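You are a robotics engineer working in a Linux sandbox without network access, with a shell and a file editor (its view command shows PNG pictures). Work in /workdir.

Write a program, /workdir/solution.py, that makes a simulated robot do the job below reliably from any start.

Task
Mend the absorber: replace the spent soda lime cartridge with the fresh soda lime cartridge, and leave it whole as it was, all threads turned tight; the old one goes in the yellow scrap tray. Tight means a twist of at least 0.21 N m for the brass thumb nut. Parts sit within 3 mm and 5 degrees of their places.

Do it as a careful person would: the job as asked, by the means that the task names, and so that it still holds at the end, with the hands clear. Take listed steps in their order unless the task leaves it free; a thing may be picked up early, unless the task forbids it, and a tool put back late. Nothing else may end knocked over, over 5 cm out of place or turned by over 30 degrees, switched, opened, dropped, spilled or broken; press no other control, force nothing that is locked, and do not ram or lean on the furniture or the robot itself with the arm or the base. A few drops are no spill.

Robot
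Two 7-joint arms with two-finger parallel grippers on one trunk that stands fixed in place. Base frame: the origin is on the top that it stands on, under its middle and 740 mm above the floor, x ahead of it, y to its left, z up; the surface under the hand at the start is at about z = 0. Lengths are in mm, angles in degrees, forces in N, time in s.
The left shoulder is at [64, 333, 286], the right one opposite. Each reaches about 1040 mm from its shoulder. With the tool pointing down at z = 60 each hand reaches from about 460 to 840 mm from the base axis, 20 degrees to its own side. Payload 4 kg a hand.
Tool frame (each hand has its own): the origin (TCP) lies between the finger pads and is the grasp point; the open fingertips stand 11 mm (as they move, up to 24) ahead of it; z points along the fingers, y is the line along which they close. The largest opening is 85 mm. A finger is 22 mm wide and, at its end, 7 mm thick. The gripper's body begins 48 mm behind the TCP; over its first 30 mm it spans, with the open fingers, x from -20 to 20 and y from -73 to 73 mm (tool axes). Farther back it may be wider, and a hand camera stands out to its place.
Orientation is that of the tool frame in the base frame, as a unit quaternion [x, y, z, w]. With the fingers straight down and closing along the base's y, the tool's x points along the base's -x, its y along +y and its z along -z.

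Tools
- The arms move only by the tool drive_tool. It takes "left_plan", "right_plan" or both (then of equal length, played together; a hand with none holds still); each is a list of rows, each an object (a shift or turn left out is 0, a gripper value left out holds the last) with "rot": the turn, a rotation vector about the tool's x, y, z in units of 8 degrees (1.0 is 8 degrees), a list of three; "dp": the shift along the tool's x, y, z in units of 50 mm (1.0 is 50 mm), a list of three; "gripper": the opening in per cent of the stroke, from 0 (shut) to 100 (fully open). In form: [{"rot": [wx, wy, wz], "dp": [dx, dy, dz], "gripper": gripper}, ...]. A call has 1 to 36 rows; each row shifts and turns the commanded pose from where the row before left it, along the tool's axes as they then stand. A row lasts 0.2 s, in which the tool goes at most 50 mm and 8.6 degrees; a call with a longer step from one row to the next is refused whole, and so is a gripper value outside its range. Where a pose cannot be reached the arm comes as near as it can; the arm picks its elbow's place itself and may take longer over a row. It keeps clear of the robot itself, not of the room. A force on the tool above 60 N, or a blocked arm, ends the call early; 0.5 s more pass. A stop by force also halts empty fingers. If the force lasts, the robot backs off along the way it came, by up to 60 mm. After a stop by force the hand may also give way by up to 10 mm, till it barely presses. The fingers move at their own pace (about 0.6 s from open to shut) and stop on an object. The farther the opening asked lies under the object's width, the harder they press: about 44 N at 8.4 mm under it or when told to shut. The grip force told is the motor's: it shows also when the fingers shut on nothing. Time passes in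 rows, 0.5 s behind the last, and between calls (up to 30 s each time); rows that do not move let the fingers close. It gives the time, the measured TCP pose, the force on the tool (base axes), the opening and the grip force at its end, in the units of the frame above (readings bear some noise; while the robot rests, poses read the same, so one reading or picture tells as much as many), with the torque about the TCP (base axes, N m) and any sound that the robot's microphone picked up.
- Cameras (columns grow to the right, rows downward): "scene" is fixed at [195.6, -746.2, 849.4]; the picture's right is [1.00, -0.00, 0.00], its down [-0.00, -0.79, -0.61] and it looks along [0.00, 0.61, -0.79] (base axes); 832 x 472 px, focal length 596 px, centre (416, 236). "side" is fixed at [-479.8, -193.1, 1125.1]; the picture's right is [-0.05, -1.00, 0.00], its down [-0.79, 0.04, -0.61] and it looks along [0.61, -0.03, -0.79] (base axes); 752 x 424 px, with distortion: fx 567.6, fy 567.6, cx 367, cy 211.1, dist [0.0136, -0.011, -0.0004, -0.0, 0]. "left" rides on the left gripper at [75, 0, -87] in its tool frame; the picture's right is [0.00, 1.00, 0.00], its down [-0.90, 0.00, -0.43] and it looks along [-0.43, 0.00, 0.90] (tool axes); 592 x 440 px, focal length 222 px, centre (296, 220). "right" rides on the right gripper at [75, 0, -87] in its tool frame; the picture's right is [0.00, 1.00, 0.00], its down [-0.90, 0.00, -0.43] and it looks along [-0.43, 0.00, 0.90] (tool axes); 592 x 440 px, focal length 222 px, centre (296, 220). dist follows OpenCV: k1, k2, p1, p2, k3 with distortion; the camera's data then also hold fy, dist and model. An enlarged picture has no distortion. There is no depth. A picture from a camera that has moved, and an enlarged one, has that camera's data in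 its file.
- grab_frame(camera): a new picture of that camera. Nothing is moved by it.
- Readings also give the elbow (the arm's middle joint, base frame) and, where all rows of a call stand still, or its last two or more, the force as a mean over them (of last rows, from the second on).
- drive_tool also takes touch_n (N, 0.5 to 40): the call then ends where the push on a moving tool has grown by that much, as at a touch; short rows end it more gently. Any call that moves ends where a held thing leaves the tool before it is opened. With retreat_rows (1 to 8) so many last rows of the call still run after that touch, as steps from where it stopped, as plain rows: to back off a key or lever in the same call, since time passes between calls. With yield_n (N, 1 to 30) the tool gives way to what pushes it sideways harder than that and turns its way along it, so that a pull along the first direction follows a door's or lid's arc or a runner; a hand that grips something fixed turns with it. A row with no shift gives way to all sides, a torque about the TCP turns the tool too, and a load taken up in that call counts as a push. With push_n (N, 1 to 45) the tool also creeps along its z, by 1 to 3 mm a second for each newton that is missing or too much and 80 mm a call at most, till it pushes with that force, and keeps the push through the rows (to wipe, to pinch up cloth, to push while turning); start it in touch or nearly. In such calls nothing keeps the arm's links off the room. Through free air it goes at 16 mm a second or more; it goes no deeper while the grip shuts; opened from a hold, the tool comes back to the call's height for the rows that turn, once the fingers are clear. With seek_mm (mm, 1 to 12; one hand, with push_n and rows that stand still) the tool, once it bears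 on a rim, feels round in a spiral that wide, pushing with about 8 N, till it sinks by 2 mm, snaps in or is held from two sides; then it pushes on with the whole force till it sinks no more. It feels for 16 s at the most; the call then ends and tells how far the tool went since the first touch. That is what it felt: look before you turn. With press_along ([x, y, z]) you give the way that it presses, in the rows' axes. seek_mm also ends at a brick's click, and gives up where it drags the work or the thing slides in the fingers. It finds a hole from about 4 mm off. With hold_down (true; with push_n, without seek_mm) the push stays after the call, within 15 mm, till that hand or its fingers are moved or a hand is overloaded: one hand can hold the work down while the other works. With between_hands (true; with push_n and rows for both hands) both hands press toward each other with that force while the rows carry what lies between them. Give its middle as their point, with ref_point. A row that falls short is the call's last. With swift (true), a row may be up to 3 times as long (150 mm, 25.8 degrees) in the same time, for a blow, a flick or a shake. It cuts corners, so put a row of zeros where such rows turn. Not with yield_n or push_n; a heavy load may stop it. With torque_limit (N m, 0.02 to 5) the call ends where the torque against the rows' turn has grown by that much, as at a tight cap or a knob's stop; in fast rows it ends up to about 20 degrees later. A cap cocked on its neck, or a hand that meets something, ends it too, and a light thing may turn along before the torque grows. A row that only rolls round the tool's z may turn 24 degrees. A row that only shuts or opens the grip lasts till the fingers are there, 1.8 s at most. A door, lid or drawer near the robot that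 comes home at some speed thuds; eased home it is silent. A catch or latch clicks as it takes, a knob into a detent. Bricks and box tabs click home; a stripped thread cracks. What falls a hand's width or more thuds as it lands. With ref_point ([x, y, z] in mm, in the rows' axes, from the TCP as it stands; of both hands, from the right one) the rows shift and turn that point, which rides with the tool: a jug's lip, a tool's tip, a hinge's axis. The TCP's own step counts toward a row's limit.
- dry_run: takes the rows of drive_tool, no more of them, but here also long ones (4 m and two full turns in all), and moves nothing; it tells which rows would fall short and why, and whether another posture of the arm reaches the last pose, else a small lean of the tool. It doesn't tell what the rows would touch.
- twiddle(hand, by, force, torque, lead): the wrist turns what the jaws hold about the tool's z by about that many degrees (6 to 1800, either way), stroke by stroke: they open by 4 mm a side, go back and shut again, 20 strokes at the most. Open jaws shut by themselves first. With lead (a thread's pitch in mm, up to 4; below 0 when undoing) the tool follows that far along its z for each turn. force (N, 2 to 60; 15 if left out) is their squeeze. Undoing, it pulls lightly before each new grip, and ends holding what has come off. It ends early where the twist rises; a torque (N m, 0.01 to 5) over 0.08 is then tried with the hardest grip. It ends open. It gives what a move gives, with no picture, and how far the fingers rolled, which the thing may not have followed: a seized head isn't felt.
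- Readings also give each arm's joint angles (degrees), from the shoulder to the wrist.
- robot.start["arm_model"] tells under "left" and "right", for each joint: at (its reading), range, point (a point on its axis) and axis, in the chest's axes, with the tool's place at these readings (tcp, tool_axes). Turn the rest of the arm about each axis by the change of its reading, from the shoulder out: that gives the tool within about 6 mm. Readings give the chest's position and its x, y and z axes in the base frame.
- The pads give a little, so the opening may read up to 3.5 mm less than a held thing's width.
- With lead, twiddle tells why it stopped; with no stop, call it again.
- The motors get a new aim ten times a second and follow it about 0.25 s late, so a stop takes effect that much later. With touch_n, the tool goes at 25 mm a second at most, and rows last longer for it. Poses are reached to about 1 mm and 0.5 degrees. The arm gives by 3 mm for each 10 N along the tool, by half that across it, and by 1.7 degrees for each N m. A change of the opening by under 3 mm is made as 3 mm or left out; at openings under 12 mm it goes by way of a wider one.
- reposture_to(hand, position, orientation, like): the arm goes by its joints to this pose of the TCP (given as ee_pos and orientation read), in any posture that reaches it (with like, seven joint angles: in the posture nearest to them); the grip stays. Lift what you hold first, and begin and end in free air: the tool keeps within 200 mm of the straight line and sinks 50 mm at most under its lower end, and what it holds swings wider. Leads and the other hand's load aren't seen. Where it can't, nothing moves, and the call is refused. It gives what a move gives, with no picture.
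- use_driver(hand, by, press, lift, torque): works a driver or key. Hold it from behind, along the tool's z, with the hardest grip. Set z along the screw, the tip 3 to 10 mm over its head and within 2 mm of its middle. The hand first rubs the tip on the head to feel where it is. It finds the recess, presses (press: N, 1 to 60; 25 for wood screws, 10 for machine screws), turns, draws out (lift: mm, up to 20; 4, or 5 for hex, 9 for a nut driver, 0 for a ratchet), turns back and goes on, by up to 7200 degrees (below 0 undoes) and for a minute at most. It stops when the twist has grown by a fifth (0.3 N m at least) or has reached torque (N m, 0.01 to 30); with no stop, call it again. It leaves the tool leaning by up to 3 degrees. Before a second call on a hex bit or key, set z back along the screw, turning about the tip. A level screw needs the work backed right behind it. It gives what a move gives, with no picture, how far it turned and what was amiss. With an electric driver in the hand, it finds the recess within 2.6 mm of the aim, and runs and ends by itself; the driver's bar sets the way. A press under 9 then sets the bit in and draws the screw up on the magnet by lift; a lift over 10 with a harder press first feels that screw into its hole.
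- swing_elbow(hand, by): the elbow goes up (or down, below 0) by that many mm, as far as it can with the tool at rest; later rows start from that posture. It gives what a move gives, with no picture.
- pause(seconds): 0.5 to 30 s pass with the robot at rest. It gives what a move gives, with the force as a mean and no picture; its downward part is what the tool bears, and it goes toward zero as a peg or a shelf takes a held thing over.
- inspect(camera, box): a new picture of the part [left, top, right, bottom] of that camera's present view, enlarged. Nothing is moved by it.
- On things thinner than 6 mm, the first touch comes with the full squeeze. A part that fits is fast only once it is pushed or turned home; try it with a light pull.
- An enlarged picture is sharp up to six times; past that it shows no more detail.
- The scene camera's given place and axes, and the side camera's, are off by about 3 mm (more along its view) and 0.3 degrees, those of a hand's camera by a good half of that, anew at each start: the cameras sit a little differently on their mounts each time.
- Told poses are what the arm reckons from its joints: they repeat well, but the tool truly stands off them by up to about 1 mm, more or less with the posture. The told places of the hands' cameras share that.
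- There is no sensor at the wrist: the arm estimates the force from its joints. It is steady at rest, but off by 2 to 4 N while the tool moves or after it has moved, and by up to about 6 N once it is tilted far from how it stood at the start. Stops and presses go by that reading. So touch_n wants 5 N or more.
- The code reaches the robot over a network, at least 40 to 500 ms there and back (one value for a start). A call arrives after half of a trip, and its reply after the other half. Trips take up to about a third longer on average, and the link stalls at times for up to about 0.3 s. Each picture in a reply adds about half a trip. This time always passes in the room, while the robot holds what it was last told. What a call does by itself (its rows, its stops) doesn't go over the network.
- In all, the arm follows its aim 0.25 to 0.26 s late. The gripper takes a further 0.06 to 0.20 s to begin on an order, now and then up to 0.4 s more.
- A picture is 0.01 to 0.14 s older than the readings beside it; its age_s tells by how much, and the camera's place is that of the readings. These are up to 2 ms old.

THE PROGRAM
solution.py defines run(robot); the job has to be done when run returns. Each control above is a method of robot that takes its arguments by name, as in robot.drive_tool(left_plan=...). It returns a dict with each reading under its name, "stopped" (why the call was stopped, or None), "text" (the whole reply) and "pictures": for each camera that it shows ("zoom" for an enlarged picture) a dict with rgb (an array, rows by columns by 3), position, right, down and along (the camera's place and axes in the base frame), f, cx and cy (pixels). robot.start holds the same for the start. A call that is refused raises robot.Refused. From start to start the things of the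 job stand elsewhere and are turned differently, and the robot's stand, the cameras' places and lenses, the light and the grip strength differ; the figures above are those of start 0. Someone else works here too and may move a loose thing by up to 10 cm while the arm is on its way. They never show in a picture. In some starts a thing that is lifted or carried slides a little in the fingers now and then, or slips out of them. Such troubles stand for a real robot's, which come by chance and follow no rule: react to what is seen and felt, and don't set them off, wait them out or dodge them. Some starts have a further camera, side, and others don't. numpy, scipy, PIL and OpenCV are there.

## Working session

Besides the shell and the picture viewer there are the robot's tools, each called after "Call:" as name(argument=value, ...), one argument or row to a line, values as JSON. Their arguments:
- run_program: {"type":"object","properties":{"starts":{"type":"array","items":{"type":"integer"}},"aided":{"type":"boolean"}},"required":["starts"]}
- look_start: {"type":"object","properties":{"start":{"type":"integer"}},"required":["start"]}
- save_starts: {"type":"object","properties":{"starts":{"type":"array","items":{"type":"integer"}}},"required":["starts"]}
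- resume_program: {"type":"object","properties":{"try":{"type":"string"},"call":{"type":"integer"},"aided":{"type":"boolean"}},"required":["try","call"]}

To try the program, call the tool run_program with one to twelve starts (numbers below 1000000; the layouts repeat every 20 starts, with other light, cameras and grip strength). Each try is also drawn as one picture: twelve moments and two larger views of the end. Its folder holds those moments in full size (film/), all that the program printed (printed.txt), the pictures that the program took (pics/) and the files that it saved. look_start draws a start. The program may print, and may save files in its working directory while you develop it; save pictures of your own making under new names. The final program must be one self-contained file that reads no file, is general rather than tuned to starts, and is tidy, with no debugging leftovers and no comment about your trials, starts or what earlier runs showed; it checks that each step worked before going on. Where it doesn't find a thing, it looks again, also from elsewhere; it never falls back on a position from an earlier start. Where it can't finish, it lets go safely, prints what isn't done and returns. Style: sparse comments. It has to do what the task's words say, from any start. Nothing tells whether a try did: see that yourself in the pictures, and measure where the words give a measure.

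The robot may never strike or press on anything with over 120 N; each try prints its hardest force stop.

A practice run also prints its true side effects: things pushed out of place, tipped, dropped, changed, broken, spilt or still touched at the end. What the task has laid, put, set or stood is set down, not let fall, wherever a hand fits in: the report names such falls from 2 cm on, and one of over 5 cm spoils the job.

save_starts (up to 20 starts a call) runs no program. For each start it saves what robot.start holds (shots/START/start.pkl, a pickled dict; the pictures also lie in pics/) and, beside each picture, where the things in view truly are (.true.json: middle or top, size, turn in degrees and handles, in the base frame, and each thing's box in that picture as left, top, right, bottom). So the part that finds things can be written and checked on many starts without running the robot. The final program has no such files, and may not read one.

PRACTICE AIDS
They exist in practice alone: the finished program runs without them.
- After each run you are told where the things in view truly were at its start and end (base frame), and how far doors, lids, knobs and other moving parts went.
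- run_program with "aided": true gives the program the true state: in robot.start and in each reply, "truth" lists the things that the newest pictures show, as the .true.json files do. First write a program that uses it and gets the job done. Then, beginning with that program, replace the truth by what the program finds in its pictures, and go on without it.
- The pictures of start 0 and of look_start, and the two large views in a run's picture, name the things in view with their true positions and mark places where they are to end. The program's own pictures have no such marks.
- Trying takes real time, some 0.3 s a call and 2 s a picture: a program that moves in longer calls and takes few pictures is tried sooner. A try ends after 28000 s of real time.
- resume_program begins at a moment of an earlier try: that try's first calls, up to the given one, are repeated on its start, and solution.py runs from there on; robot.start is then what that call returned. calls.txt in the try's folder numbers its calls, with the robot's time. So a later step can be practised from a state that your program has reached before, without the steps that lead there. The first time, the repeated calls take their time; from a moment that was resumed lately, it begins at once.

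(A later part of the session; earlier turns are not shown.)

```bash
cd /workdir && cat src/d_arm.py
```

```text
# ---------------------------------------------------------------- arms
# A pose is (x, y, z, yaw, tilt): yaw is the heading of the camera's side of the hand, and tilt
# swings the fingers toward that side about their closing line, which stays level.

UPPER_ARM, FOREARM, WRIST_TO_TCP = 421.0, 314.0, 310.0
ROLL_RANGE, ELBOW_SWAY, LEG_ROLL = 152.0, 22.0, 70.0
FULL_OPENING = 85.0
OUT_OF_REACH = -1000.0


def rod(a, b, radius):
    """The distance function of a round-ended rod."""
    a, b = np.asarray(a, float), np.asarray(b, float)

    def distance(points):
        t = np.clip((points - a) @ (b - a) / ((b - a) @ (b - a)), 0, 1)
        return length(points - a - t[..., None] * (b - a)) - radius
    return distance


BODY = [TRUNK.distance, rod((0, 0, 110), (-175, 0, 750), 26), rod((-160, -50, 900), (-160, 50, 900), 110)]


def tool_axes(poses):
    ahead, tilt = flat(poses[..., 3]), np.radians(poses[..., 4])[..., None]
    x = ahead * np.cos(tilt) + UP * np.sin(tilt)
    z = ahead * np.sin(tilt) - UP * np.cos(tilt)
    return np.stack([x, np.cross(z, x), z], -1)


def pose_of(point, yaw, tilt=0.0):
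    return np.array([point[0], point[1], point[2], yaw, tilt], float)


def raised(pose, by):
    return pose + np.array([0, 0, by, 0, 0])


def line(a, b, step=30.0, spin=7.5):
    """Poses from a (left out) to b."""
    d = b - a
    count = int(np.ceil(max(length(d[:3]) / step, np.hypot(d[3], d[4]) / spin, 1e-6)))
    return a + d * np.arange(1, count + 1)[:, None] / count


def hand_spheres(opening):
    """The hand as rows of (x, y, z, radius) in the tool frame."""
    half = opening / 2
    tip = np.sqrt(57.15 ** 2 - (half - 5) ** 2) - 32.7
    spheres = [(0, 0, -100, 42), (-28, 0, -85, 22), (88, 0, -88, 22), (55, 0, -102, 12), (0, 0, -310, 62)]
    spheres += [(0, 0, z, 40) for z in range(-135, -280, -35)]
    spheres += [(62, y, -147, 25) for y in (-30, 0, 30)] + [(0, y, -70, 23) for y in (-40, -15, 15, 40)]
    for side in SIDES:
        spheres += [(x, side * (half + 4), tip - back, 5) for x in (-6, 6) for back in (5, 14, 23, 32)]
        for t in np.linspace(0, 1, 4):
            y, z = (half + 12) * (1 - t) + 60 * t, (tip - 42) * (1 - t) - 70 * t
            spheres += [(x, side * y, z, 12) for x in (-6, 6)]
    return np.array(spheres, float)


class Link:
    """The robot and its newest readings."""

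    def __init__(self, robot):
        self.robot, self.reading = robot, dict(robot.start)

    def call(self, name, **arguments):
        try:
            reply = getattr(self.robot, name)(**arguments)
        except self.robot.Refused as refusal:
            raise Setback(f'{name} was refused: {refusal}')
        self.reading.update(reply)
        return reply


class Camera:
    """A camera; a hand's rides with its arm, and its place on the mount can be corrected."""

    def __init__(self, link, name, arm=None):
        self.link, self.name, self.arm = link, name, arm
        self.start = View(link.robot.start['pictures'][name])
        self.origin, self.axes = self.mount()
        self.shift, self.table = np.zeros(3), None

    def mount(self):
        return (self.arm.position, self.arm.axes) if self.arm else (np.zeros(3), np.eye(3))

    def look(self, point=None, span=0.0):
        """A picture of so many mm round the point, or of the whole view."""
        origin, axes = self.mount()
        size = np.array(self.start.colour.shape[1::-1], float)
        middle, half = size / 2, size / 2 - 2
        if point is not None:
            then = self.origin + self.axes @ axes.T @ (point - origin)
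            half = half * np.clip(span * self.start.f / self.start.range(then) / half[1], 1 / 6, 1)
            middle = np.clip(self.start.project(then), half + 1, size - half - 1)
        box = np.r_[middle - half, middle + half].tolist()
        picture = self.link.call('inspect', camera=self.name, box=box)['pictures']['zoom']
        screens = hand_spheres(self.arm.opening) if self.arm else np.zeros((0, 4))
        screens = screens[screens[:, 2] > -80]
        return View(picture, axes @ self.shift, self.table, np.c_[origin + screens[:, :3] @ axes.T, screens[:, 3]])


class Arm:
    def __init__(self, link, side):
        self.link, self.side = link, side
        model = link.reading['arm_model'][side]
        self.shoulder = link.reading['chest position'] + at_height(model['point'][0], model['point'][1][2])
        self.roll_sign = np.sign(model['axis'][6][2])
        self.outward = 90.0 * np.sign(self.shoulder[1])
        self.camera = Camera(link, side, self)
        self.rest = pose_of(at_height(self.shoulder + 300 * flat(self.outward), 400), self.outward)
        self.rest[3] += np.clip(self.roll(self.pose), -130, 130)
        self.load = None
        self.anchor()

    def read(self, name):
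        return np.asarray(self.link.reading[f'{self.side}_{name}'], float)

    @property
    def position(self):
        return self.read('ee_pos')

    @property
    def axes(self):
        return Rotation.from_quat(self.read('orientation')).as_matrix()

    @property
    def opening(self):
        return float(self.read('gripper_width'))

    @property
    def pose(self):
        """The measured pose, its yaw counted the way that the wrist is wound."""
        axes = self.axes
        yaw = heading(axes[:, 1]) + 90
        tilt = np.degrees(np.arctan2(axes[:, 2] @ flat(yaw), -axes[2, 2]))
        wound = self.bearing(self.position) + self.roll_sign * self.read('joint angles')[6]
        return pose_of(self.position, wound + wrap(yaw - wound), tilt)

    def holds(self, part):
        return abs(self.opening - part.width) < 4.5 and self.read('grip_force') > 4

    def bearing(self, points):
        return heading(points[..., :3] - self.shoulder)

    def roll(self, poses):
        return poses[..., 3] - self.bearing(poses)

    def poses_at(self, point, yaws, tilt=0.0):
        """Poses at the point, their yaws brought into the wrist's range."""
        bearing = self.bearing(point)
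        return np.array([pose_of(point, bearing + wrap(yaw - bearing), tilt) for yaw in yaws])

    # Planning

    def posture(self, poses):
        """The wrist, the elbow (on top and swayed either way), and the play left in the joints."""
        axes = tool_axes(poses)
        wrist = poses[:, :3] - WRIST_TO_TCP * axes[:, :, 2]
        span, along = length(wrist - self.shoulder), unit(wrist - self.shoulder)
        sideways = unit(np.cross(UP, along))
        near = (UPPER_ARM ** 2 - FOREARM ** 2 + span ** 2) / (2 * span)
        high = np.sqrt(np.maximum(UPPER_ARM ** 2 - near ** 2, 0))[:, None]
        outs = [np.cross(along, sideways) * np.cos(a) + sideways * np.sin(a) for a in np.radians([0, -ELBOW_SWAY, ELBOW_SWAY])]
        elbows = [self.shoulder + along * near[:, None] + high * out for out in outs]
        forearm = unit(wrist - elbows[0])
        hinge = np.cross(forearm, axes[:, :, 2])
        bend = np.degrees(np.arctan2(length(hinge), (forearm * axes[:, :, 2]).sum(1)))
        roll = np.degrees(np.arctan2((hinge * axes[:, :, 0]).sum(1), -(hinge * axes[:, :, 1]).sum(1)))
        roll = self.roll(poses) + wrap(roll - self.roll(poses))
        play = np.min([span - 275, 712 - span, 2 * (bend - 22), 2 * (106 - bend), 2 * (ROLL_RANGE - np.abs(roll)),
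                       100 * ((unit(hinge) * sideways).sum(1) - 0.4)], 0)
        return wrist, elbows, play

    def shapes(self, pose):
        (wrist,), elbows, _ = self.posture(pose[None])
        outer = self.shoulder + 55 * flat(self.bearing(wrist) + self.outward)
        return [rod(at_height(self.shoulder, 0), self.shoulder, 50), rod(self.shoulder, outer, 50),
                rod(outer, elbows[0][0], 55), rod(elbows[0][0], wrist, 58), rod(wrist, pose[:3], 75)]

    def margins(self, poses, spheres, shapes):
        """For each pose, the least gap between the arm and the shapes, and the play left in the joints."""
        wrist, elbows, play = self.posture(poses)
        hand = poses[:, None, :3] + np.einsum('nij,mj->nmi', tool_axes(poses), spheres[:, :3])
        t = np.linspace(0.25, 1, 4)[:, None]
        links = [end + t * (elbow[:, None] - end) for elbow in elbows for end in (wrist[:, None], self.shoulder)]
        centres = np.concatenate([hand] + links, 1)
        radii = np.r_[spheres[:, 3], np.full(4 * len(links), 55.0)]
        gap = (rod(at_height(self.shoulder, 0), self.shoulder, 55)(hand) - spheres[:, 3]).min(1)
        for shape in shapes:
            gap = np.minimum(gap, (shape(centres) - radii).min(1))
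        return np.c_[gap, play]

    def clearance(self, poses, spheres, shapes):
        gap, play = self.margins(poses, spheres, shapes).T
        return np.where(play > 0, gap, OUT_OF_REACH)

    def polar(self, poses):
        """Poses as (bearing, radius, z, roll, tilt) round the arm's own foot."""
        return np.stack([self.bearing(poses), apart(poses, self.shoulder), poses[..., 2], self.roll(poses), poses[..., 4]], -1)

    def cartesian(self, polar):
        bearing, radius, z, roll, tilt = polar.T
        return np.c_[(self.shoulder + radius[:, None] * flat(bearing))[:, :2], z, bearing + roll, tilt]

    def arc(self, a, b, step):
        """Poses from polar a (left out) to polar b, about a step apart."""
        d = b - a
        far = max(np.hypot(np.radians(d[0]) * max(a[1], b[1]), length(d[1:3])), 4.5 * np.hypot(d[0] + d[3], d[4]))
        return self.cartesian(a + d * np.linspace(0, 1, int(far // step) + 2)[1:, None])

    def route(self, start, goal, spheres, shapes, floor):
        """The legs of a short clear way that rises to the floor before it goes across. None if there is none."""
        ends = self.margins(np.array([start, goal]), spheres, shapes)
        if ends[1, 0] < 0:
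            return None
        needed = np.minimum((15, -8), ends.min(0) - 2)
        a, b = self.polar(start), self.polar(goal)
        columns = [[end + (0, 0, by, 0, 0) for by in np.r_[0, (floor - end[2]) % 25 + np.arange(0, 300, 25)]] for end in (a, b)]
        chance = np.random.default_rng(0).uniform
        vias = a + chance(0, 1, (150, 5)) * (b - a) + chance(-1, 1, (150, 5)) * (10, 0, 0, 40, 0)
        vias[:, 1:3] = chance((300, max(floor, 140)), (680, 430), (150, 2))
        nodes = np.vstack(columns + [vias])
        column = np.repeat([0, 1, 2], [len(columns[0]), len(columns[1]), len(vias)])
        usable = (self.margins(self.cartesian(nodes), spheres, shapes) >= needed).all(1)
        low = np.maximum(floor - np.minimum(nodes[:, 2], nodes[:, 2, None]), 0) * (column != column[:, None])
        cost = (30 + length((nodes[:, None] - nodes) * (8, 1, 1, 2, 3))) * (1 + low / 4)
        cost[~usable], cost[:, ~usable] = np.inf, np.inf
        checked, last = set(), len(columns[0])
        while len(checked) < 300:
            total, before = dijkstra(cost, indices=0, return_predecessors=True)
            if np.isinf(total[last]):
                break
            path = [last]
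            while path[0]:
                path.insert(0, before[path[0]])
            edges = list(zip(path, path[1:]))
            if checked.issuperset(edges):
                poses = np.vstack([self.arc(nodes[i], nodes[j], 35) for i, j in edges])
                rolled = np.cumsum(np.abs(np.diff(self.roll(np.vstack([start, poses])))))
                return np.split(poses, np.flatnonzero(np.diff(rolled // LEG_ROLL)) + 1)
            for i, j in set(edges) - checked:
                checked.add((i, j))
                if (self.margins(self.arc(nodes[i], nodes[j], 12), spheres, shapes) < needed).any():
                    cost[i, j] = np.inf
                    cost[i] += 40
                    cost[:, j] += 40
        return None

    # Moving. The rows are steps from the commanded pose, which is tracked as the aim.

    def anchor(self):
        self.aim, self.aim_axes = self.position, self.axes

    def rows_through(self, poses):
        rows = []
        for point, axes in zip(poses[:, :3], tool_axes(poses)):
            shift = self.aim_axes.T @ (point - self.aim)
            spin = Rotation.from_matrix(self.aim_axes.T @ axes).as_rotvec(degrees=True)
            count = int(np.ceil(max(length(shift) / 49, length(spin) / 8.5, 1e-6)))
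            for k in range(count):
                step = turn(spin * k / count).T @ shift
                rows.append({'dp': (step / count / 50).tolist(), 'rot': (spin / count / 8).tolist()})
            self.aim, self.aim_axes = point.copy(), axes
        return rows

    def roll_rows(self, by, rise=0.0):
        """Rows that add to the yaw of the upright tool."""
        count = int(np.ceil(abs(by) / 13.5))
        self.aim, self.aim_axes = self.aim - rise * self.aim_axes[:, 2], self.aim_axes @ turn(-by * UP)
        return [{'rot': [0, 0, float(-by / count / 8)], 'dp': [0, 0, float(-rise / count / 50)]}] * count

    @staticmethod
    def grip_row(opening):
        return {'gripper': float(min(100 * opening / FULL_OPENING, 100))}

    def drive(self, rows, **guards):
        """One call of the robot; the load's place goes along with the tool."""
        origin, axes = self.position, self.axes
        stopped = self.link.call('drive_tool', **{f'{self.side}_plan': rows}, **guards)['stopped']
        if self.load:
            moved = self.axes @ axes.T
            self.load.foot, self.load.axes = self.position + moved @ (self.load.foot - origin), moved @ self.load.axes
        return stopped

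    def play(self, rows, tied=False, **guards):
        """Runs the rows and returns why they were stopped, or None. Tied to fixed work, the tool stands off its aim."""
        for first in range(0, len(rows), 36):
            stopped = self.drive(rows[first:first + 36], **guards)
            if stopped:
                self.anchor()
                return stopped
        miss = self.position - self.aim
        twist = Rotation.from_matrix(self.aim_axes.T @ self.axes).as_rotvec(degrees=True)
        if 'push_n' in guards or (not tied and (length(miss) > 4 or length(twist) > 3)):
            self.anchor()
        elif not tied:
            self.aim, self.aim_axes = self.aim + 0.25 * miss, self.aim_axes @ turn(0.25 * twist)
        return None

    def grip(self, opening):
        self.play([self.grip_row(opening)], tied=True)

    def slide(self, goal, step=15.0, **guards):
        """A straight move. A touch leaves the aim on its line, as far along as the tool got."""
        start = pose_of(self.aim, *self.pose[3:])
        stopped = self.play(self.rows_through(line(start, goal, step)), **guards)
        if stopped and "row's line" in stopped:
            way = unit(goal[:3] - start[:3])
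            self.aim = start[:3] + way * ((self.position - start[:3]) @ way)
        return stopped

    def settle(self, goal, within=0.5):
        """Nudges the tool until it stands at the goal."""
        for _ in range(4):
            miss = self.pose - goal
            if length(miss[:2]) <= within and abs(miss[2]) <= 2 * within and np.abs(miss[3:]).max() < within:
                return
            self.aim = (self.aim + self.position) / 2
            self.slide(goal)

    def lift_elbow(self):
        """Rolling the hand sways the elbow; this puts it back on top."""
        top = self.posture(self.pose[None])[1][0][0]
        if length(top - self.read('elbow')) > 60:
            self.link.call('swing_elbow', hand=self.side, by=float(top[2] - self.read('elbow')[2] + 10))
            self.anchor()

    def travel(self, legs, opening=None):
        for leg in legs:
            self.lift_elbow()
            rows = self.rows_through(leg)
            if opening is not None:
                rows[0].update(self.grip_row(opening))
            stopped = self.play(rows)
            if stopped or length(self.position - leg[-1, :3]) > 12 or np.abs(self.pose - leg[-1])[3:].max() > 6:
                raise Setback(stopped or 'the arm fell short')
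        self.lift_elbow()
```

```bash
cd /workdir && sed -n 1,420p src/e_job.py
```

```text
# ---------------------------------------------------------------- the job

SEEN, GLIMPSED = 0.45, 0.3       # scores of a close and of a far sighting
GOOD_GAP, LEAST_GAP = 12.0, 1.0
TRAVEL_Z = 85.0                  # nothing passes lower over the table
LOOKOUT_Z = 330.0                # clears the leaflet wherever it stands
TILTS = (0, -12, 12, -24, 24, -34, 34, 46)
STROKE = 200.0
LOOSE_GAP = 0.45                 # one nut run fully down alone would tip the lid
TIGHT_TORQUES = (0.36,) * 6 + (0.32,) * 3 + (0.28,) * 3


class Place:
    """Where a part stands: on the 'table', in the 'tray' or in its 'seat' on the absorber.

    lead is the height over which the seat guides it, hover the height at which it is clear.
    """

    def __init__(self, kind, foot, yaw=0.0, lead=0.0):
        self.kind, self.foot, self.yaw, self.lead = kind, foot, yaw, lead
        self.hover = {'table': 25, 'tray': 45, 'seat': STUD_Z + 12 - foot[2]}[kind]


class Job:
    def __init__(self, robot):
        self.link = Link(robot)
        self.arms = [Arm(self.link, side) for side in ('left', 'right')]
        self.scene = Camera(self.link, 'scene')
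        self.main = self.arm = None
        self.surveys, self.blocked = [], []
        self.absorber = Thing('absorber', ABSORBER, period=360)
        self.leaflet = Thing('leaflet', SHEET, GREY, (110, 0), period=360)
        self.tray = Thing('scrap tray', TRAY, YELLOW, (48, 20), period=180)
        self.spent = Part('spent cartridge', SPENT, PURPLE, (10, 68), 52, 56, 47, 76, 20)
        self.fresh = Part('fresh cartridge', FRESH, GREY, (15, 68), 52, 56, 47, 76, 20)
        self.ring = Part('seal ring', RING, BLUE, (24.5, 12), 22.5, 56, 52, 72, 10)
        self.lid = Part('clamp lid', LID, GREY, (21, 12), 38.5, 24, 14, 44, 12, period=180)
        self.nuts = [Part('thumb nut', NUT, BRASS, (9, 15), 27, 27.3, 20, 44, 10) for _ in SIDES]
        self.lid_place = Thing('place kept for the lid', LID)
        self.loose = [self.tray, self.spent, self.fresh, self.ring, self.lid] + self.nuts

    # Getting about

    def shapes(self, arm, without=()):
        """What the arm must keep clear of; the working arm will have made way."""
        other, = (a for a in self.arms if a is not arm)
        things = [t for t in [self.absorber, self.leaflet] + self.loose if t.foot is not None and t not in without]
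        return BODY + other.shapes(other.rest if other is self.arm else other.pose) + [t.distance for t in things]

    def spheres(self, arm, opening):
        """The hand and what it holds."""
        if arm.load is None:
            return hand_spheres(opening)
        points = arm.load.foot + arm.load.model.edges[::len(arm.load.model.edges) // 50, 0] @ arm.load.axes.T
        return np.vstack([hand_spheres(arm.opening), np.c_[(points - arm.position) @ arm.axes, np.full(len(points), 3)]])

    def way(self, arm, goal, opening=None):
        load = arm.load
        floor = 0 if apart(arm.position, goal) < 30 else TRAVEL_Z + (load.hold if load else 24)
        if self.leaflet.foot is None:
            floor = min(goal[2], LOOKOUT_Z)
        return arm.route(arm.pose, goal, self.spheres(arm, opening or arm.opening), self.shapes(arm, [load]), floor)

    def go(self, goal, opening=None, arm=None):
        """Takes the working arm to the pose by a clear way."""
        arm = arm or self.arm
        legs = self.way(arm, goal, opening)
        if legs is None:
            raise Setback('there is no clear way')
        arm.travel(legs, opening)

    def use(self, arm):
        """Makes this the working arm and puts the other to rest."""
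        other, = (a for a in self.arms if a is not arm)
        if apart(other.position, other.rest) > 20:
            self.go(other.rest, arm=other)
        self.arm = arm

    def open_poses(self, point, heights, tilts=(0, -20, 20, -35, 35)):
        """Clear poses of the working arm over the point, at the first height and tilt that has any."""
        arm = self.arm
        for tilt in tilts:
            for z in heights:
                poses = arm.poses_at(at_height(point, z), arm.bearing(point) + np.arange(-120, 121, 20), tilt)
                poses = poses[arm.clearance(poses, hand_spheres(FULL_OPENING), self.shapes(arm)) > 15]
                if len(poses):
                    return poses
        return np.zeros((0, 5))

    # Finding things

    def purple_places(self):
        """Rough places of the spent cartridge: from the first pictures, then with the arms out of the way."""
        def places(views):
            spots = [(*view.purple_spot(), view) for view in views]
            for pixel, area, view in sorted(spots, key=lambda spot: -spot[1]):
                if area > 10:
                    point = view.on_level(pixel, 62)
                    yield at_height(point, 0) + 20 * flat(heading(point - view.eye))

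        yield from places([View(picture) for picture in self.link.robot.start['pictures'].values()])
        for arm in self.arms:
            self.use(arm)
            yield from places([self.scene.look()])
            for pose in self.open_poses(arm.shoulder + 450 * flat(-arm.outward / 2), [350])[::6]:
                self.go(pose)
                yield from places([arm.camera.look()])

    def find_absorber(self):
        absorber = self.absorber
        for rough in self.purple_places():
            arm = max(self.arms, key=lambda a: apart(a.shoulder, rough))
            if apart(arm.shoulder, rough) > 700 or rough[0] < 0:
                continue
            self.use(arm)
            poses = self.open_poses(rough, [LOOKOUT_Z])
            for pose in poses[np.argsort(np.abs(arm.roll(poses)))][::5]:
                self.go(pose, FULL_OPENING)
                view = arm.camera.look()
                score, foot, axes = search([view], absorber, disc(rough, 60, 4), absorber.turns(4), 4)
                if score > SEEN:
                    absorber.foot, absorber.axes, absorber.model = foot, axes, ABSORBER_BODY
                    self.main = arm
                    self.note_table(arm.camera, view)
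                    self.surveys.append(view)
                    self.seat_parts()
                    return
        raise Trouble('the absorber was not found')

    def note_table(self, camera, view):
        """Takes the table's colour, as this camera sees it, from round the absorber."""
        around = disc(self.absorber.foot, 260, 15)
        chroma = view.usual_chroma(around[self.absorber.distance(around) > 20])
        if camera.table is None:
            camera.table = chroma
        view.table = camera.table

    def seat(self, part):
        absorber = self.absorber
        if part in self.nuts:
            stud = absorber.foot + SIDES[self.nuts.index(part)] * STUD_OFFSET * absorber.axes[:, 0]
            return Place('seat', at_height(stud, THREAD_Z), absorber.yaw, STUD_Z - THREAD_Z)
        z, lead = {self.ring: (RING_Z, 8), self.lid: (LID_Z, STUD_Z - LID_Z)}.get(part, (DECK_Z, 8))
        return Place('seat', at_height(absorber.foot, z), absorber.yaw, lead)

    def seat_parts(self):
        for part in [self.spent, self.ring, self.lid] + self.nuts:
            part.foot, part.axes = self.seat(part).foot, self.absorber.axes
        for nut in self.nuts:
            nut.foot[2] = NUT_Z

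    def calibrate(self):
        """Views of the clamp from three sides give both its place and the camera's on its mount."""
        arm, absorber = self.main, self.absorber
        poses = self.open_poses(absorber.foot, [200, 240, 280], [0])
        views, mounts = [], []
        for pose in poses[[0, len(poses) // 2, -1]] if len(poses) else ():
            self.go(pose)
            self.surveys.append(arm.camera.look())
            views.append(arm.camera.look(at_height(absorber.foot, NUT_Z), 80))
            mounts.append(arm.axes)
        outlines = [ABSORBER_TOP.outline((view.eye - absorber.foot) @ absorber.axes) for view in views]

        def draw(p):
            axes = turn(p[2] * UP) @ absorber.axes
            return [(view, absorber.foot + at_height(p, 0) - mount @ p[3:] + points @ axes.T, ways @ axes.T)
                    for view, mount, (points, ways) in zip(views, mounts, outlines)]

        p = fit(draw, (4, 4, 2, 3, 3, 3), (6, 4, 3, 2, 1, 0.7, 0.7)) if views else None
        if not views or min(view.agreement(points, ways, 1) for view, points, ways in draw(p)) < SEEN:
            raise Setback('the clamp was not seen from three sides')
        absorber.foot, absorber.axes = absorber.foot + at_height(p, 0), turn(p[2] * UP) @ absorber.axes
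        arm.camera.shift = arm.camera.shift + p[3:]
        self.seat_parts()

    def find_leaflet(self):
        """The leaflet stands behind the valves; unseen, it is taken to stand as near as it can."""
        absorber, leaflet = self.absorber, self.leaflet
        slope = turn((SHEET_SLOPE, 0, 0))
        middles = absorber.foot + disc(np.array([0, 290, SHEET_MIDDLE_Z]), 230, 9) @ absorber.axes.T
        turns = [absorber.axes @ turn(yaw * UP) @ slope for yaw in range(-36, 37, 3)]
        score, foot, axes = search(self.surveys, leaflet, middles, turns, 9)
        if score < GLIMPSED:
            foot, axes = absorber.foot + absorber.axes @ (0, 215, SHEET_MIDDLE_Z), absorber.axes @ slope
        leaflet.foot, leaflet.axes, leaflet.model = foot, axes, SHEET_STAND

    def ground(self, points, thing):
        """The points let down to where the thing could stand: the table, the deck or the tray's floor."""
        points = points * (1, 1, 0)
        points[self.absorber.distance(points + (DECK_Z - 1) * UP) < 0, 2] = DECK_Z
        if self.tray.foot is not None and thing is not self.tray:
            points[self.tray.distance(points + 10 * UP) < 0, 2] = TRAY_FLOOR_Z
        fixed = [TRUNK, self.leaflet] + [t for t in self.nuts if t is not thing]
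        return points[np.min([t.distance(points + 8 * UP) for t in fixed], 0) > 10]

    def spot(self, thing, views):
        """Searches whole pictures for the thing."""
        step = 5 if thing is self.tray else 3
        feet = self.ground(disc(self.absorber.foot, 520, step), thing)
        if thing in [self.ring, self.lid] + self.nuts:
            seat = self.seat(thing)
            feet = np.vstack([feet] + [disc(seat.foot + z * UP, 9, step) for z in (0, seat.lead)])
        score, foot, axes = search(views, thing, feet, thing.turns(), step)
        if score > (GLIMPSED if len(views) > 1 else SEEN):
            thing.foot, thing.axes = foot, axes
            return True
        return False

    def look_past_load(self, *window):
        view, load = self.arm.camera.look(*window), self.arm.load
        if load:
            middles = load.foot + np.outer((0.25, 0.75), load.model.height * load.axes[:, 2])
            view.screens = np.vstack([view.screens, np.c_[middles, np.full(2, load.model.radius + 3)]])
        return view

    def sight(self, thing):
        """A close look for the thing near its last place."""
        model = thing.model
        view = self.look_past_load(thing.foot + 0.7 * model.height * UP, model.radius + 22)
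        on_absorber = thing.foot[2] > DECK_Z - 5
        feet = disc(thing.foot, 6 if on_absorber else 30, 2)
        score, foot, axes = search([view], thing, feet, thing.turns(), 2, rise=3 * on_absorber)
        if score > SEEN:
            thing.foot, thing.axes = foot, axes
        return score > SEEN

    def hunt(self, thing):
        """Looks for a thing from above its last place, then from all round the absorber."""
        if not self.arm.load:
            self.use(self.main)
        arm, views = self.arm, []
        last = self.absorber.foot if thing.foot is None else thing.foot
        around = [self.absorber.foot + 170 * flat(self.absorber.yaw + angle) for angle in (180, 270, 0)]
        for point in [last] + around:
            poses = self.open_poses(point, [200, 260, 320])
            for pose in poses[np.argsort(np.abs(arm.roll(poses) - arm.roll(arm.pose)))][::8]:
                try:
                    self.go(pose, None if arm.load else FULL_OPENING)
                except Setback:
                    continue
                views.append(self.look_past_load())
                if self.spot(thing, views[-1:]) or (len(views) > 1 and self.spot(thing, views[-3:])):
                    return
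        view = self.scene.look(self.absorber.foot, 350)
        self.note_table(self.scene, view)
        if view.table is None or not self.spot(thing, [view]):
            raise Trouble(f'the {thing.name} was not found')

    def survey(self):
        self.attempt(self.find_absorber)
        self.attempt(self.calibrate)
        self.find_leaflet()
        other, = (a for a in self.arms if a is not self.main)
        self.note_table(other.camera, other.camera.start)
        for thing in (self.tray, self.fresh):
            if not self.spot(thing, self.surveys):
                self.hunt(thing)
        place = self.next_move(self.lid, None)[0]
        self.lid_place.foot, self.lid_place.axes = place.foot, turn(place.yaw * UP)

    # Choosing grips and places

    def grips(self, arm, part, foot, yaws, tilt):
        """Poses that hold the part standing at foot, and the least gap on the way down to each."""
        beneath = [t for t in self.loose if t.foot is not None and t.foot[2] < foot[2] - 3
                   and apart(t.foot, foot) < t.model.radius]
        shapes, spheres = self.shapes(arm, beneath + [part]), hand_spheres(part.spread)
        poses = arm.poses_at(foot + part.hold * UP, yaws, tilt)
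        if part.hold > part.model.height:
            poses[:, :3] += min(abs(tilt) / 10, 2) * UP - 0.44 * (tilt - np.clip(tilt, -24, 24)) * flat(poses[:, 3])
        top = STUD_Z + 12 if apart(foot, self.absorber.foot) < STUD_OFFSET + 6 else TRAVEL_Z
        gaps = [arm.clearance(raised(poses, by), spheres, shapes) for by in (0, 20, 45, top - foot[2])]
        return poses, np.min(gaps, 0)

    def plan(self, part, source, target, least):
        """The (gap, arm, pose to take, pose to put) that best moves the part; None if no gap exceeds the least."""
        upright = 'seat' in (source.kind, target.kind) and part not in (self.spent, self.fresh)
        steps, period, options = np.arange(0, 360, 15), part.period or 15, []
        mismatch = np.where((steps[:, None] - steps) % period, np.inf, 8 * (steps % period > 0))
        for arm in [self.main] if target.kind == 'seat' or upright else self.arms:
            for tilt in (0,) if upright else TILTS:
                takes, take_gaps = self.grips(arm, part, source.foot, source.yaw + steps, tilt)
                if take_gaps.max() <= least:
                    continue
                puts, put_gaps = self.grips(arm, part, target.foot, target.yaw + steps, tilt)
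                gaps = np.minimum(np.minimum(take_gaps[:, None], put_gaps), 25)
                first, second = arm.roll(takes)[:, None], arm.roll(puts)
                rolling = np.abs(first - arm.roll(arm.pose)) + np.abs(second - first) + np.abs(first) + np.abs(second)
                worth = (gaps + np.minimum(take_gaps[:, None] + put_gaps, 60) / 5 - mismatch
                         - rolling / 80 - abs(tilt) / 6 - 8 * (arm is not self.main))
                i, j = np.unravel_index(worth.argmax(), worth.shape)
                if gaps[i, j] > least and np.isfinite(worth[i, j]):
                    options.append((worth[i, j], gaps[i, j], arm, takes[i], puts[j]))
        for _, gap, arm, take, put in sorted(options, key=lambda option: -option[0])[:3]:
            ends = raised(take, source.hover), raised(put, target.hover)
            if arm.route(*ends, hand_spheres(part.width), self.shapes(arm, [part]), TRAVEL_Z + part.hold):
                return gap, arm, take, put
        return None

    def free_places(self, part, near):
        """Bare places on the table that the main arm can reach, the handiest first."""
        arm, absorber = self.main, self.absorber
        shapes = self.shapes(arm, [part])
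        spots = disc(absorber.foot, 420, 18)
        inside = (spots - absorber.foot) @ absorber.axes[:, 1] > part.model.radius + 40 - TABLE_EDGE
        inside &= (spots[:, 0] > -30) & (np.abs(apart(spots, arm.shoulder) - 490) < 230)
        spots = spots[inside & (self.leaflet.distance(spots) > 30)]
        reach = np.max([arm.clearance(np.c_[spots + part.hold * UP, arm.bearing(spots) + roll, 0 * spots[:, 0]],
                                      hand_spheres(part.spread), shapes) for roll in range(-150, 151, 60)], 0)
        tall = [TRUNK.distance, self.leaflet.distance] + [a.shapes(a.rest)[0] for a in self.arms]
        leeway = np.min([shape(spots + 40 * UP) for shape in tall], 0)
        stretch = np.maximum(np.abs(apart(spots, arm.shoulder) - 470) - 110, 0)
        handy = np.minimum(reach, 25) + 0.3 * np.minimum(leeway, 130) - 0.1 * apart(spots, near) - 0.15 * stretch
        rim, options = part.model.tops[::3, 0], []
        bulk = np.vstack([rim, rim * (1, 1, 0), rim[::3] * (0.4, 0.4, 0)])
        shapes += tall + [rod(foot, foot + UP, 30) for foot in self.blocked]
        shapes += [self.lid_place.distance] if part in self.nuts and self.lid.foot[2] > DECK_Z else []
        for axes in part.turns(45):
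            points = spots[:, None] + bulk @ (absorber.axes @ axes).T
            room = np.min([shape(points).min(1) for shape in shapes], 0)
            bare = np.any([view.tinted(points * (1, 1, 0), (0, 0)) for view in self.surveys], 0).mean(1)
            worth = handy + np.minimum(room, 45) + 60 * bare
            options += [(worth[i], Place('table', spots[i], heading(absorber.axes @ axes[:, 0])))
                        for i in np.flatnonzero((room > 14) & (reach > LEAST_GAP))]
        chosen = []
        for _, place in sorted(options, key=lambda option: -option[0]):
            if len(chosen) < 30 and all(apart(place.foot, p.foot) > 40 or place.yaw != p.yaw for p in chosen):
                chosen.append(place)
        return chosen

    def place_of(self, part):
        seated = part.foot[2] > DECK_Z - 5 and apart(part.foot, self.absorber.foot) < STUD_OFFSET + 6
        return Place('seat' if seated else 'table', part.foot, part.yaw)

    def next_move(self, part, target):
        """The next (place, arm, pose to take, pose to put); by way of the table where no grip serves both ends."""
        source = self.place_of(part)
        direct = target and self.plan(part, source, target, LEAST_GAP)
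        gap, move = (direct[0], (target, *direct[1:])) if direct else (LEAST_GAP - 3, None)
        for place in self.free_places(part, (part.foot + target.foot) / 2 if target else part.foot):
            if gap >= GOOD_GAP:
                break
            there = self.plan(part, source, place, gap + 3)
            onward = there and self.plan(part, place, target or self.seat(part), gap + 3)
            if onward:
                gap, move = min(there[0], onward[0]), (place, *there[1:])
        if move is None:
            raise Trouble(f'there is no room to handle the {part.name}')
        return move

    # Handling

    def straddle(self, part, pose):
        """Lowers the open fingers round the part, looking before and after. Returns their pose."""
        arm = self.arm
        hover = part.model.height - part.hold + 42
        self.go(raised(pose, hover), part.spread)
        for stage in ('above', 'around'):
            foot, yaw = part.foot, part.yaw
            if not self.sight(part):
                raise Setback(f'the {part.name} is not where it was')
            turned = wrap(part.yaw - yaw, part.period) if part.period else 0
            pose = pose + np.r_[part.foot - foot, turned, 0]
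            if apart(part.foot, foot) > (12 if stage == 'above' else 5) or abs(turned) > 10:
                raise Setback(f'the {part.name} has moved')
            if stage == 'above':
                arm.slide(raised(pose, hover - 8))
                if arm.slide(pose, 5, touch_n=9):
                    raise Setback('the fingers met something')
            arm.settle(pose, 0.7)
        return pose

    def take(self, part, pose):
        arm = self.arm
        if part in self.nuts and part.foot[2] > NUT_Z - 5:
            self.unscrew(part)
        else:
            self.straddle(part, pose)
            arm.grip(part.squeeze)
        if not arm.holds(part):
            raise Setback(f'the fingers missed the {part.name}')
        arm.load = part
        lift = STUD_Z + 10 - part.foot[2] if part.foot[2] > DECK_Z - 5 else 25
        stopped = arm.slide(raised(arm.pose, min(lift, 40)), 5, touch_n=35)
        if lift > 40 and not stopped:
            stopped = arm.slide(raised(arm.pose, lift - 40))
        if stopped or not arm.holds(part):
            raise Setback(f'the {part.name} did not come up')

    def aim_load(self, place):
        """Looks at how the load sits in the fingers. Returns the pose that stands it upright at the place."""
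        arm, part = self.arm, self.arm.load
        view = arm.camera.look(part.foot + 0.6 * part.model.height * UP, part.model.radius + 14)
        hinge, ahead = arm.axes[:, 1], flat(arm.pose[3])
        feet = np.array([part.foot + x * ahead + z * UP for x in range(-10, 11, 2) for z in range(-16, 7, 2)])
        level = [turn((part.yaw + by) * UP) for by in (range(-12, 13, 3) if part.period else [0])]
        leaning = [turn(by * hinge) @ axes for by in range(-24, 25, 4) for axes in level]
        best = refine([view], part, part.foot, part.axes, 2, rise=0.2)
        if length(best[1] - part.foot) > 2 or best[0] < SEEN:
            best = search([view], part, feet, level, 2, rise=2)
        askew = search([view], part, feet, leaning, 2, rise=2, hinge=hinge)
        score, foot, axes = askew if askew[0] > best[0] + 0.08 else best
        if not arm.holds(part):
            raise Setback(f'the {part.name} slipped out')
        if score > GLIMPSED:
            part.foot, part.axes = foot, axes
        up = arm.axes.T @ part.axes[:, 2]
        pose = arm.pose
        pose[4] = np.degrees(np.arctan2(up[0], -up[2]))
        if part.period and place.kind == 'seat':
            pose[3] += wrap(place.yaw - part.yaw, part.period)
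        pose[:3] = place.foot - tool_axes(pose) @ arm.axes.T @ (part.foot - arm.position)
        return pose

    def lower(self, pose, lead):
        """Lowers the load toward the pose, slowly over the last lead mm. Returns how far above it stopped."""
        arm = self.arm
        if arm.pose[2] > pose[2] + lead + 6 and arm.slide(raised(pose, lead + 4), 5, touch_n=9):
```

```bash
cd /workdir && sed -n 421,900p src/e_job.py
```

```text
            return arm.position[2] - pose[2]
        arm.settle(raised(pose, lead + 4), 0.4 if lead else 2)
        for _ in range(2):
            touched = arm.slide(raised(pose, -7), 1.3, tied=True, touch_n=6)
            if not touched or arm.position[2] < pose[2] + 1.5:
                break
        if not touched:
            arm.slide(arm.pose, tied=True)
        if arm.position[2] < pose[2] - 5.5:
            raise Setback('nothing bears the part')
        return arm.position[2] - pose[2]

    def put(self, place, pose):
        arm, part = self.arm, self.arm.load
        self.go(raised(pose, place.hover))
        if place.kind == 'tray':
            if not self.sight(self.tray):
                self.hunt(self.tray)
                raise Setback('the tray has moved')
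            place = Place('tray', at_height(self.tray.foot, TRAY_FLOOR_Z))
        pose = self.aim_load(place)
        arm.slide(raised(pose, place.hover))
        high, tolerance = self.lower(pose, place.lead), 2 if place.kind == 'seat' and part not in self.nuts else 4
        if place.kind == 'seat':
            down = (-arm.axes[2]).tolist()
            if high < place.lead - 2.5 and part not in self.nuts:
                arm.play([{}] * 5, push_n=part.push, press_along=down)
            if arm.position[2] - pose[2] > tolerance:
                arm.play([{}] * 2, push_n=part.push, press_along=down, seek_mm=4)
        if arm.position[2] - pose[2] > tolerance or not arm.holds(part):
            self.blocked += [place.foot] * (place.kind == 'table')
            raise Setback(f'the {part.name} does not go down')
        arm.grip(part.spread)
        arm.load = None
        part.foot, part.axes = place.foot.copy(), turn(part.yaw * UP)
        arm.slide(raised(arm.pose, part.model.height - part.hold + 42), 10)
        if not self.sight(part) or (place.kind == 'seat' and length(part.foot - place.foot) > tolerance + 1):
            raise Setback(f'the {part.name} is not where it was put')

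    def recover(self, part):
        """After a setback: clears the hand from the work and finds the part again."""
        arm = self.arm
        if arm.load and not arm.holds(arm.load):
            arm.load = None
        if arm.load is None:
            arm.grip(part.spread)
        start = arm.position
        clear_z = (STUD_Z + 12 if apart(start, self.absorber.foot) < 90 else 40) + part.hold
        arm.slide(raised(arm.pose, max(clear_z - start[2], 0)), 5, touch_n=30)
        if arm.load is None and not self.sight(part):
            self.hunt(part)

    def bring(self, part, target=None):
        """Brings the part to target(), or with none to a free place on the table."""
        for count in range(8):
            try:
                goal = target() if target else None
                if self.arm.load:
                    place, pose = self.put_plan(goal if count % 2 else None)
                else:
                    place, arm, grip, pose = self.next_move(part, goal)
                    self.use(arm)
                    self.take(part, grip)
                self.put(place, pose)
                if goal is None or place is goal:
                    return
            except Setback as setback:
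                print(f'{part.name}: {setback}')
                self.attempt(self.recover, part)
        raise Trouble(f'the {part.name} could not be brought to its place')

    def put_plan(self, goal=None):
        """A place and a pose to set down what the working arm holds: the goal if it can be, else the table."""
        arm, part = self.arm, self.arm.load
        places = ([goal] if goal else []) + self.free_places(part, arm.position)
        for least in (GOOD_GAP, LEAST_GAP):
            for place in places:
                yaws = arm.pose[3] + place.yaw - part.yaw + np.arange(0, 360, part.period or 15)
                poses, gaps = self.grips(arm, part, place.foot, yaws, arm.pose[4])
                pose = poses[np.argmax(np.minimum(gaps, 25) - np.abs(arm.roll(poses) - arm.roll(arm.pose)) / 80)]
                if gaps.max() > least and self.way(arm, raised(pose, place.hover)):
                    return place, pose
        raise Trouble(f'there is no room to set the {part.name} down')

    @staticmethod
    def attempt(step, *arguments):
        for _ in range(3):
            try:
                return step(*arguments)
            except Setback as setback:
                reason = setback
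                print(reason)
        raise Trouble(reason)

    # The nuts

    def straddle_nut(self, nut):
        """Sets the fingers round a nut on its stud. Returns their pose and how far they may roll either way."""
        arm = self.arm
        yaws = arm.bearing(nut.foot) + np.arange(-150, 151, 10)
        poses, gaps = self.grips(arm, nut, nut.foot, yaws, 0)
        for half in range(int(STROKE / 20), 2, -1):
            middles = [i for i in range(half, len(yaws) - half) if gaps[i - half:i + half + 1].min() > GOOD_GAP]
            if middles:
                pose = self.straddle(nut, poses[min(middles, key=lambda i: abs(arm.roll(poses[i])))])
                return pose, 10.0 * half
        raise Trouble('there is no room to turn a thumb nut')

    def swing_back(self, nut, pose):
        """Opens the fingers a little and rolls them to the pose."""
        arm = self.arm
        by = pose[3] - arm.pose[3]
        rows = [arm.grip_row(nut.width + 10)] + (arm.roll_rows(by) if abs(by) > 1 else [])
        if arm.play(rows + arm.rows_through(pose[None])):
            raise Setback('the fingers met something')

    def stroke(self, nut, by):
        """Grips the nut and turns it, following its thread."""
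        arm = self.arm
        if arm.play([arm.grip_row(nut.squeeze)] + arm.roll_rows(by, by / 360 * PITCH), tied=True) or not arm.holds(nut):
            raise Setback('the fingers lost the nut')
        nut.foot = at_height(nut.foot, min(nut.foot[2] + by / 360 * PITCH, THREAD_Z))

    def unscrew(self, nut):
        """Turns the nut until a light pull lifts it; ends holding it."""
        arm = self.arm
        pose, half = self.straddle_nut(nut)
        pose[3] -= half
        rise, free_z = 2 * half / 360 * PITCH, THREAD_Z + nut.hold
        for _ in range(int(14 * PITCH / rise)):
            self.swing_back(nut, pose)
            self.stroke(nut, 2 * half)
            pose[2] = min(pose[2] + rise, free_z + 0.5)
            if pose[2] > free_z + 0.3:
                if not arm.slide(raised(arm.pose, 6), 1.5, touch_n=10) and arm.holds(nut):
                    nut.foot = arm.position - nut.hold * UP
                    return
                arm.slide(pose_of(pose, arm.pose[3]), tied=True)
        raise Setback('the nut does not come off')

    def leave_nut(self, nut, z):
        """Lifts the hand off the nut and checks that it stands at about that height."""
        arm = self.arm
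        arm.grip(nut.spread)
        arm.slide(raised(arm.pose, 30), 10)
        stud = self.seat(nut).foot
        feet = np.array([at_height(stud, height) for height in np.arange(NUT_Z - 3, STUD_Z + 2)])
        view = arm.camera.look(at_height(stud, z + 10), 35)
        score, nut.foot, _ = search([view], nut, feet, nut.turns(), 1, rise=1)
        if score < SEEN or abs(nut.foot[2] - z) > 2.8:
            raise Setback('the nut has not gone down its stud')

    def run_down(self, nut):
        """Starts a nut on its stud and turns it down to just above the lid."""
        pose, half = self.straddle_nut(nut)
        pose[2:4] = THREAD_Z + nut.hold, pose[3] + half
        left = (THREAD_Z - NUT_Z - LOOSE_GAP) / PITCH * 360
        while left > 1:
            by = min(2 * half, left)
            self.swing_back(nut, pose)
            self.stroke(nut, -by)
            pose[2] -= by / 360 * PITCH
            left -= by
        self.leave_nut(nut, NUT_Z + LOOSE_GAP + 0.5)

    def start_nut(self, nut):
        for _ in range(3):
            self.bring(nut, lambda: self.seat(nut))
            try:
                return self.run_down(nut)
            except Setback as setback:
                print(f'{nut.name}: {setback}')
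                self.attempt(self.recover, nut)
                self.bring(nut)
        raise Trouble('a thumb nut does not run down its stud')

    def tighten(self, nut):
        """Turns a nut, one stroke to a call, until the wrist has twice felt it tight."""
        arm = self.arm
        try:
            pose, half = self.straddle_nut(nut)
            pose[2:4] = NUT_Z + nut.hold, pose[3] + half
            felt = 0
            for torque in TIGHT_TORQUES:
                self.swing_back(nut, pose)
                reply = self.link.call('twiddle', hand=arm.side, by=min(2 * half, 160), lead=PITCH, force=20, torque=torque)
                arm.anchor()
                felt = felt + 1 if 'rose to the torque' in reply['text'] else 0
                if felt == 2:
                    return self.leave_nut(nut, NUT_Z)
            raise Setback('the nut does not get tight')
        except Setback:
            self.recover(nut)
            raise

    def withdraw(self):
        """Sets down whatever is held and lifts the hand clear."""
        arm = self.arm
        if arm is None:
            return
        if arm.load and arm.holds(arm.load):
            self.put(*self.put_plan())
        arm.load = None
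        arm.grip(max(arm.opening, 40))
        arm.slide(raised(arm.pose, 40), 5, touch_n=20)
        poses = self.open_poses(arm.position, [300, 260, 220])
        if len(poses):
            self.go(poses[np.abs(arm.roll(poses) - arm.roll(arm.pose)).argmin()])

    def steps(self):
        first, second = self.nuts

        def seat(part):
            return lambda: self.bring(part, lambda: self.seat(part))

        def tray():
            return Place('tray', at_height(self.tray.foot, TRAY_FLOOR_Z))

        return [('find the absorber, the tray and the fresh cartridge', self.survey),
                ('take off the first nut', lambda: self.bring(first)),
                ('take off the second nut', lambda: self.bring(second)),
                ('take off the lid', lambda: self.bring(self.lid)),
                ('take off the seal ring', lambda: self.bring(self.ring)),
                ('put the spent cartridge in the tray', lambda: self.bring(self.spent, tray)),
                ('seat the fresh cartridge', seat(self.fresh)),
                ('put the seal ring back', seat(self.ring)),
                ('put the lid back', seat(self.lid)),
                ('run the first nut down', lambda: self.start_nut(first)),
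                ('run the second nut down', lambda: self.start_nut(second)),
                ('tighten the second nut', lambda: self.attempt(self.tighten, second)),
                ('tighten the first nut', lambda: self.attempt(self.tighten, first)),
                ('check the second nut', lambda: self.attempt(self.tighten, second))]


def run(robot):
    job = Job(robot)
    steps = job.steps()
    try:
        while steps:
            steps[0][1]()
            print('done:', steps.pop(0)[0])
    except (Trouble, Setback) as trouble:
        print(f'Stopped: {trouble}. Not done:', '; '.join(name for name, _ in steps))
    try:
        job.withdraw()
    except (Trouble, Setback) as trouble:
        print(f'The hand could not be drawn well clear: {trouble}')
```

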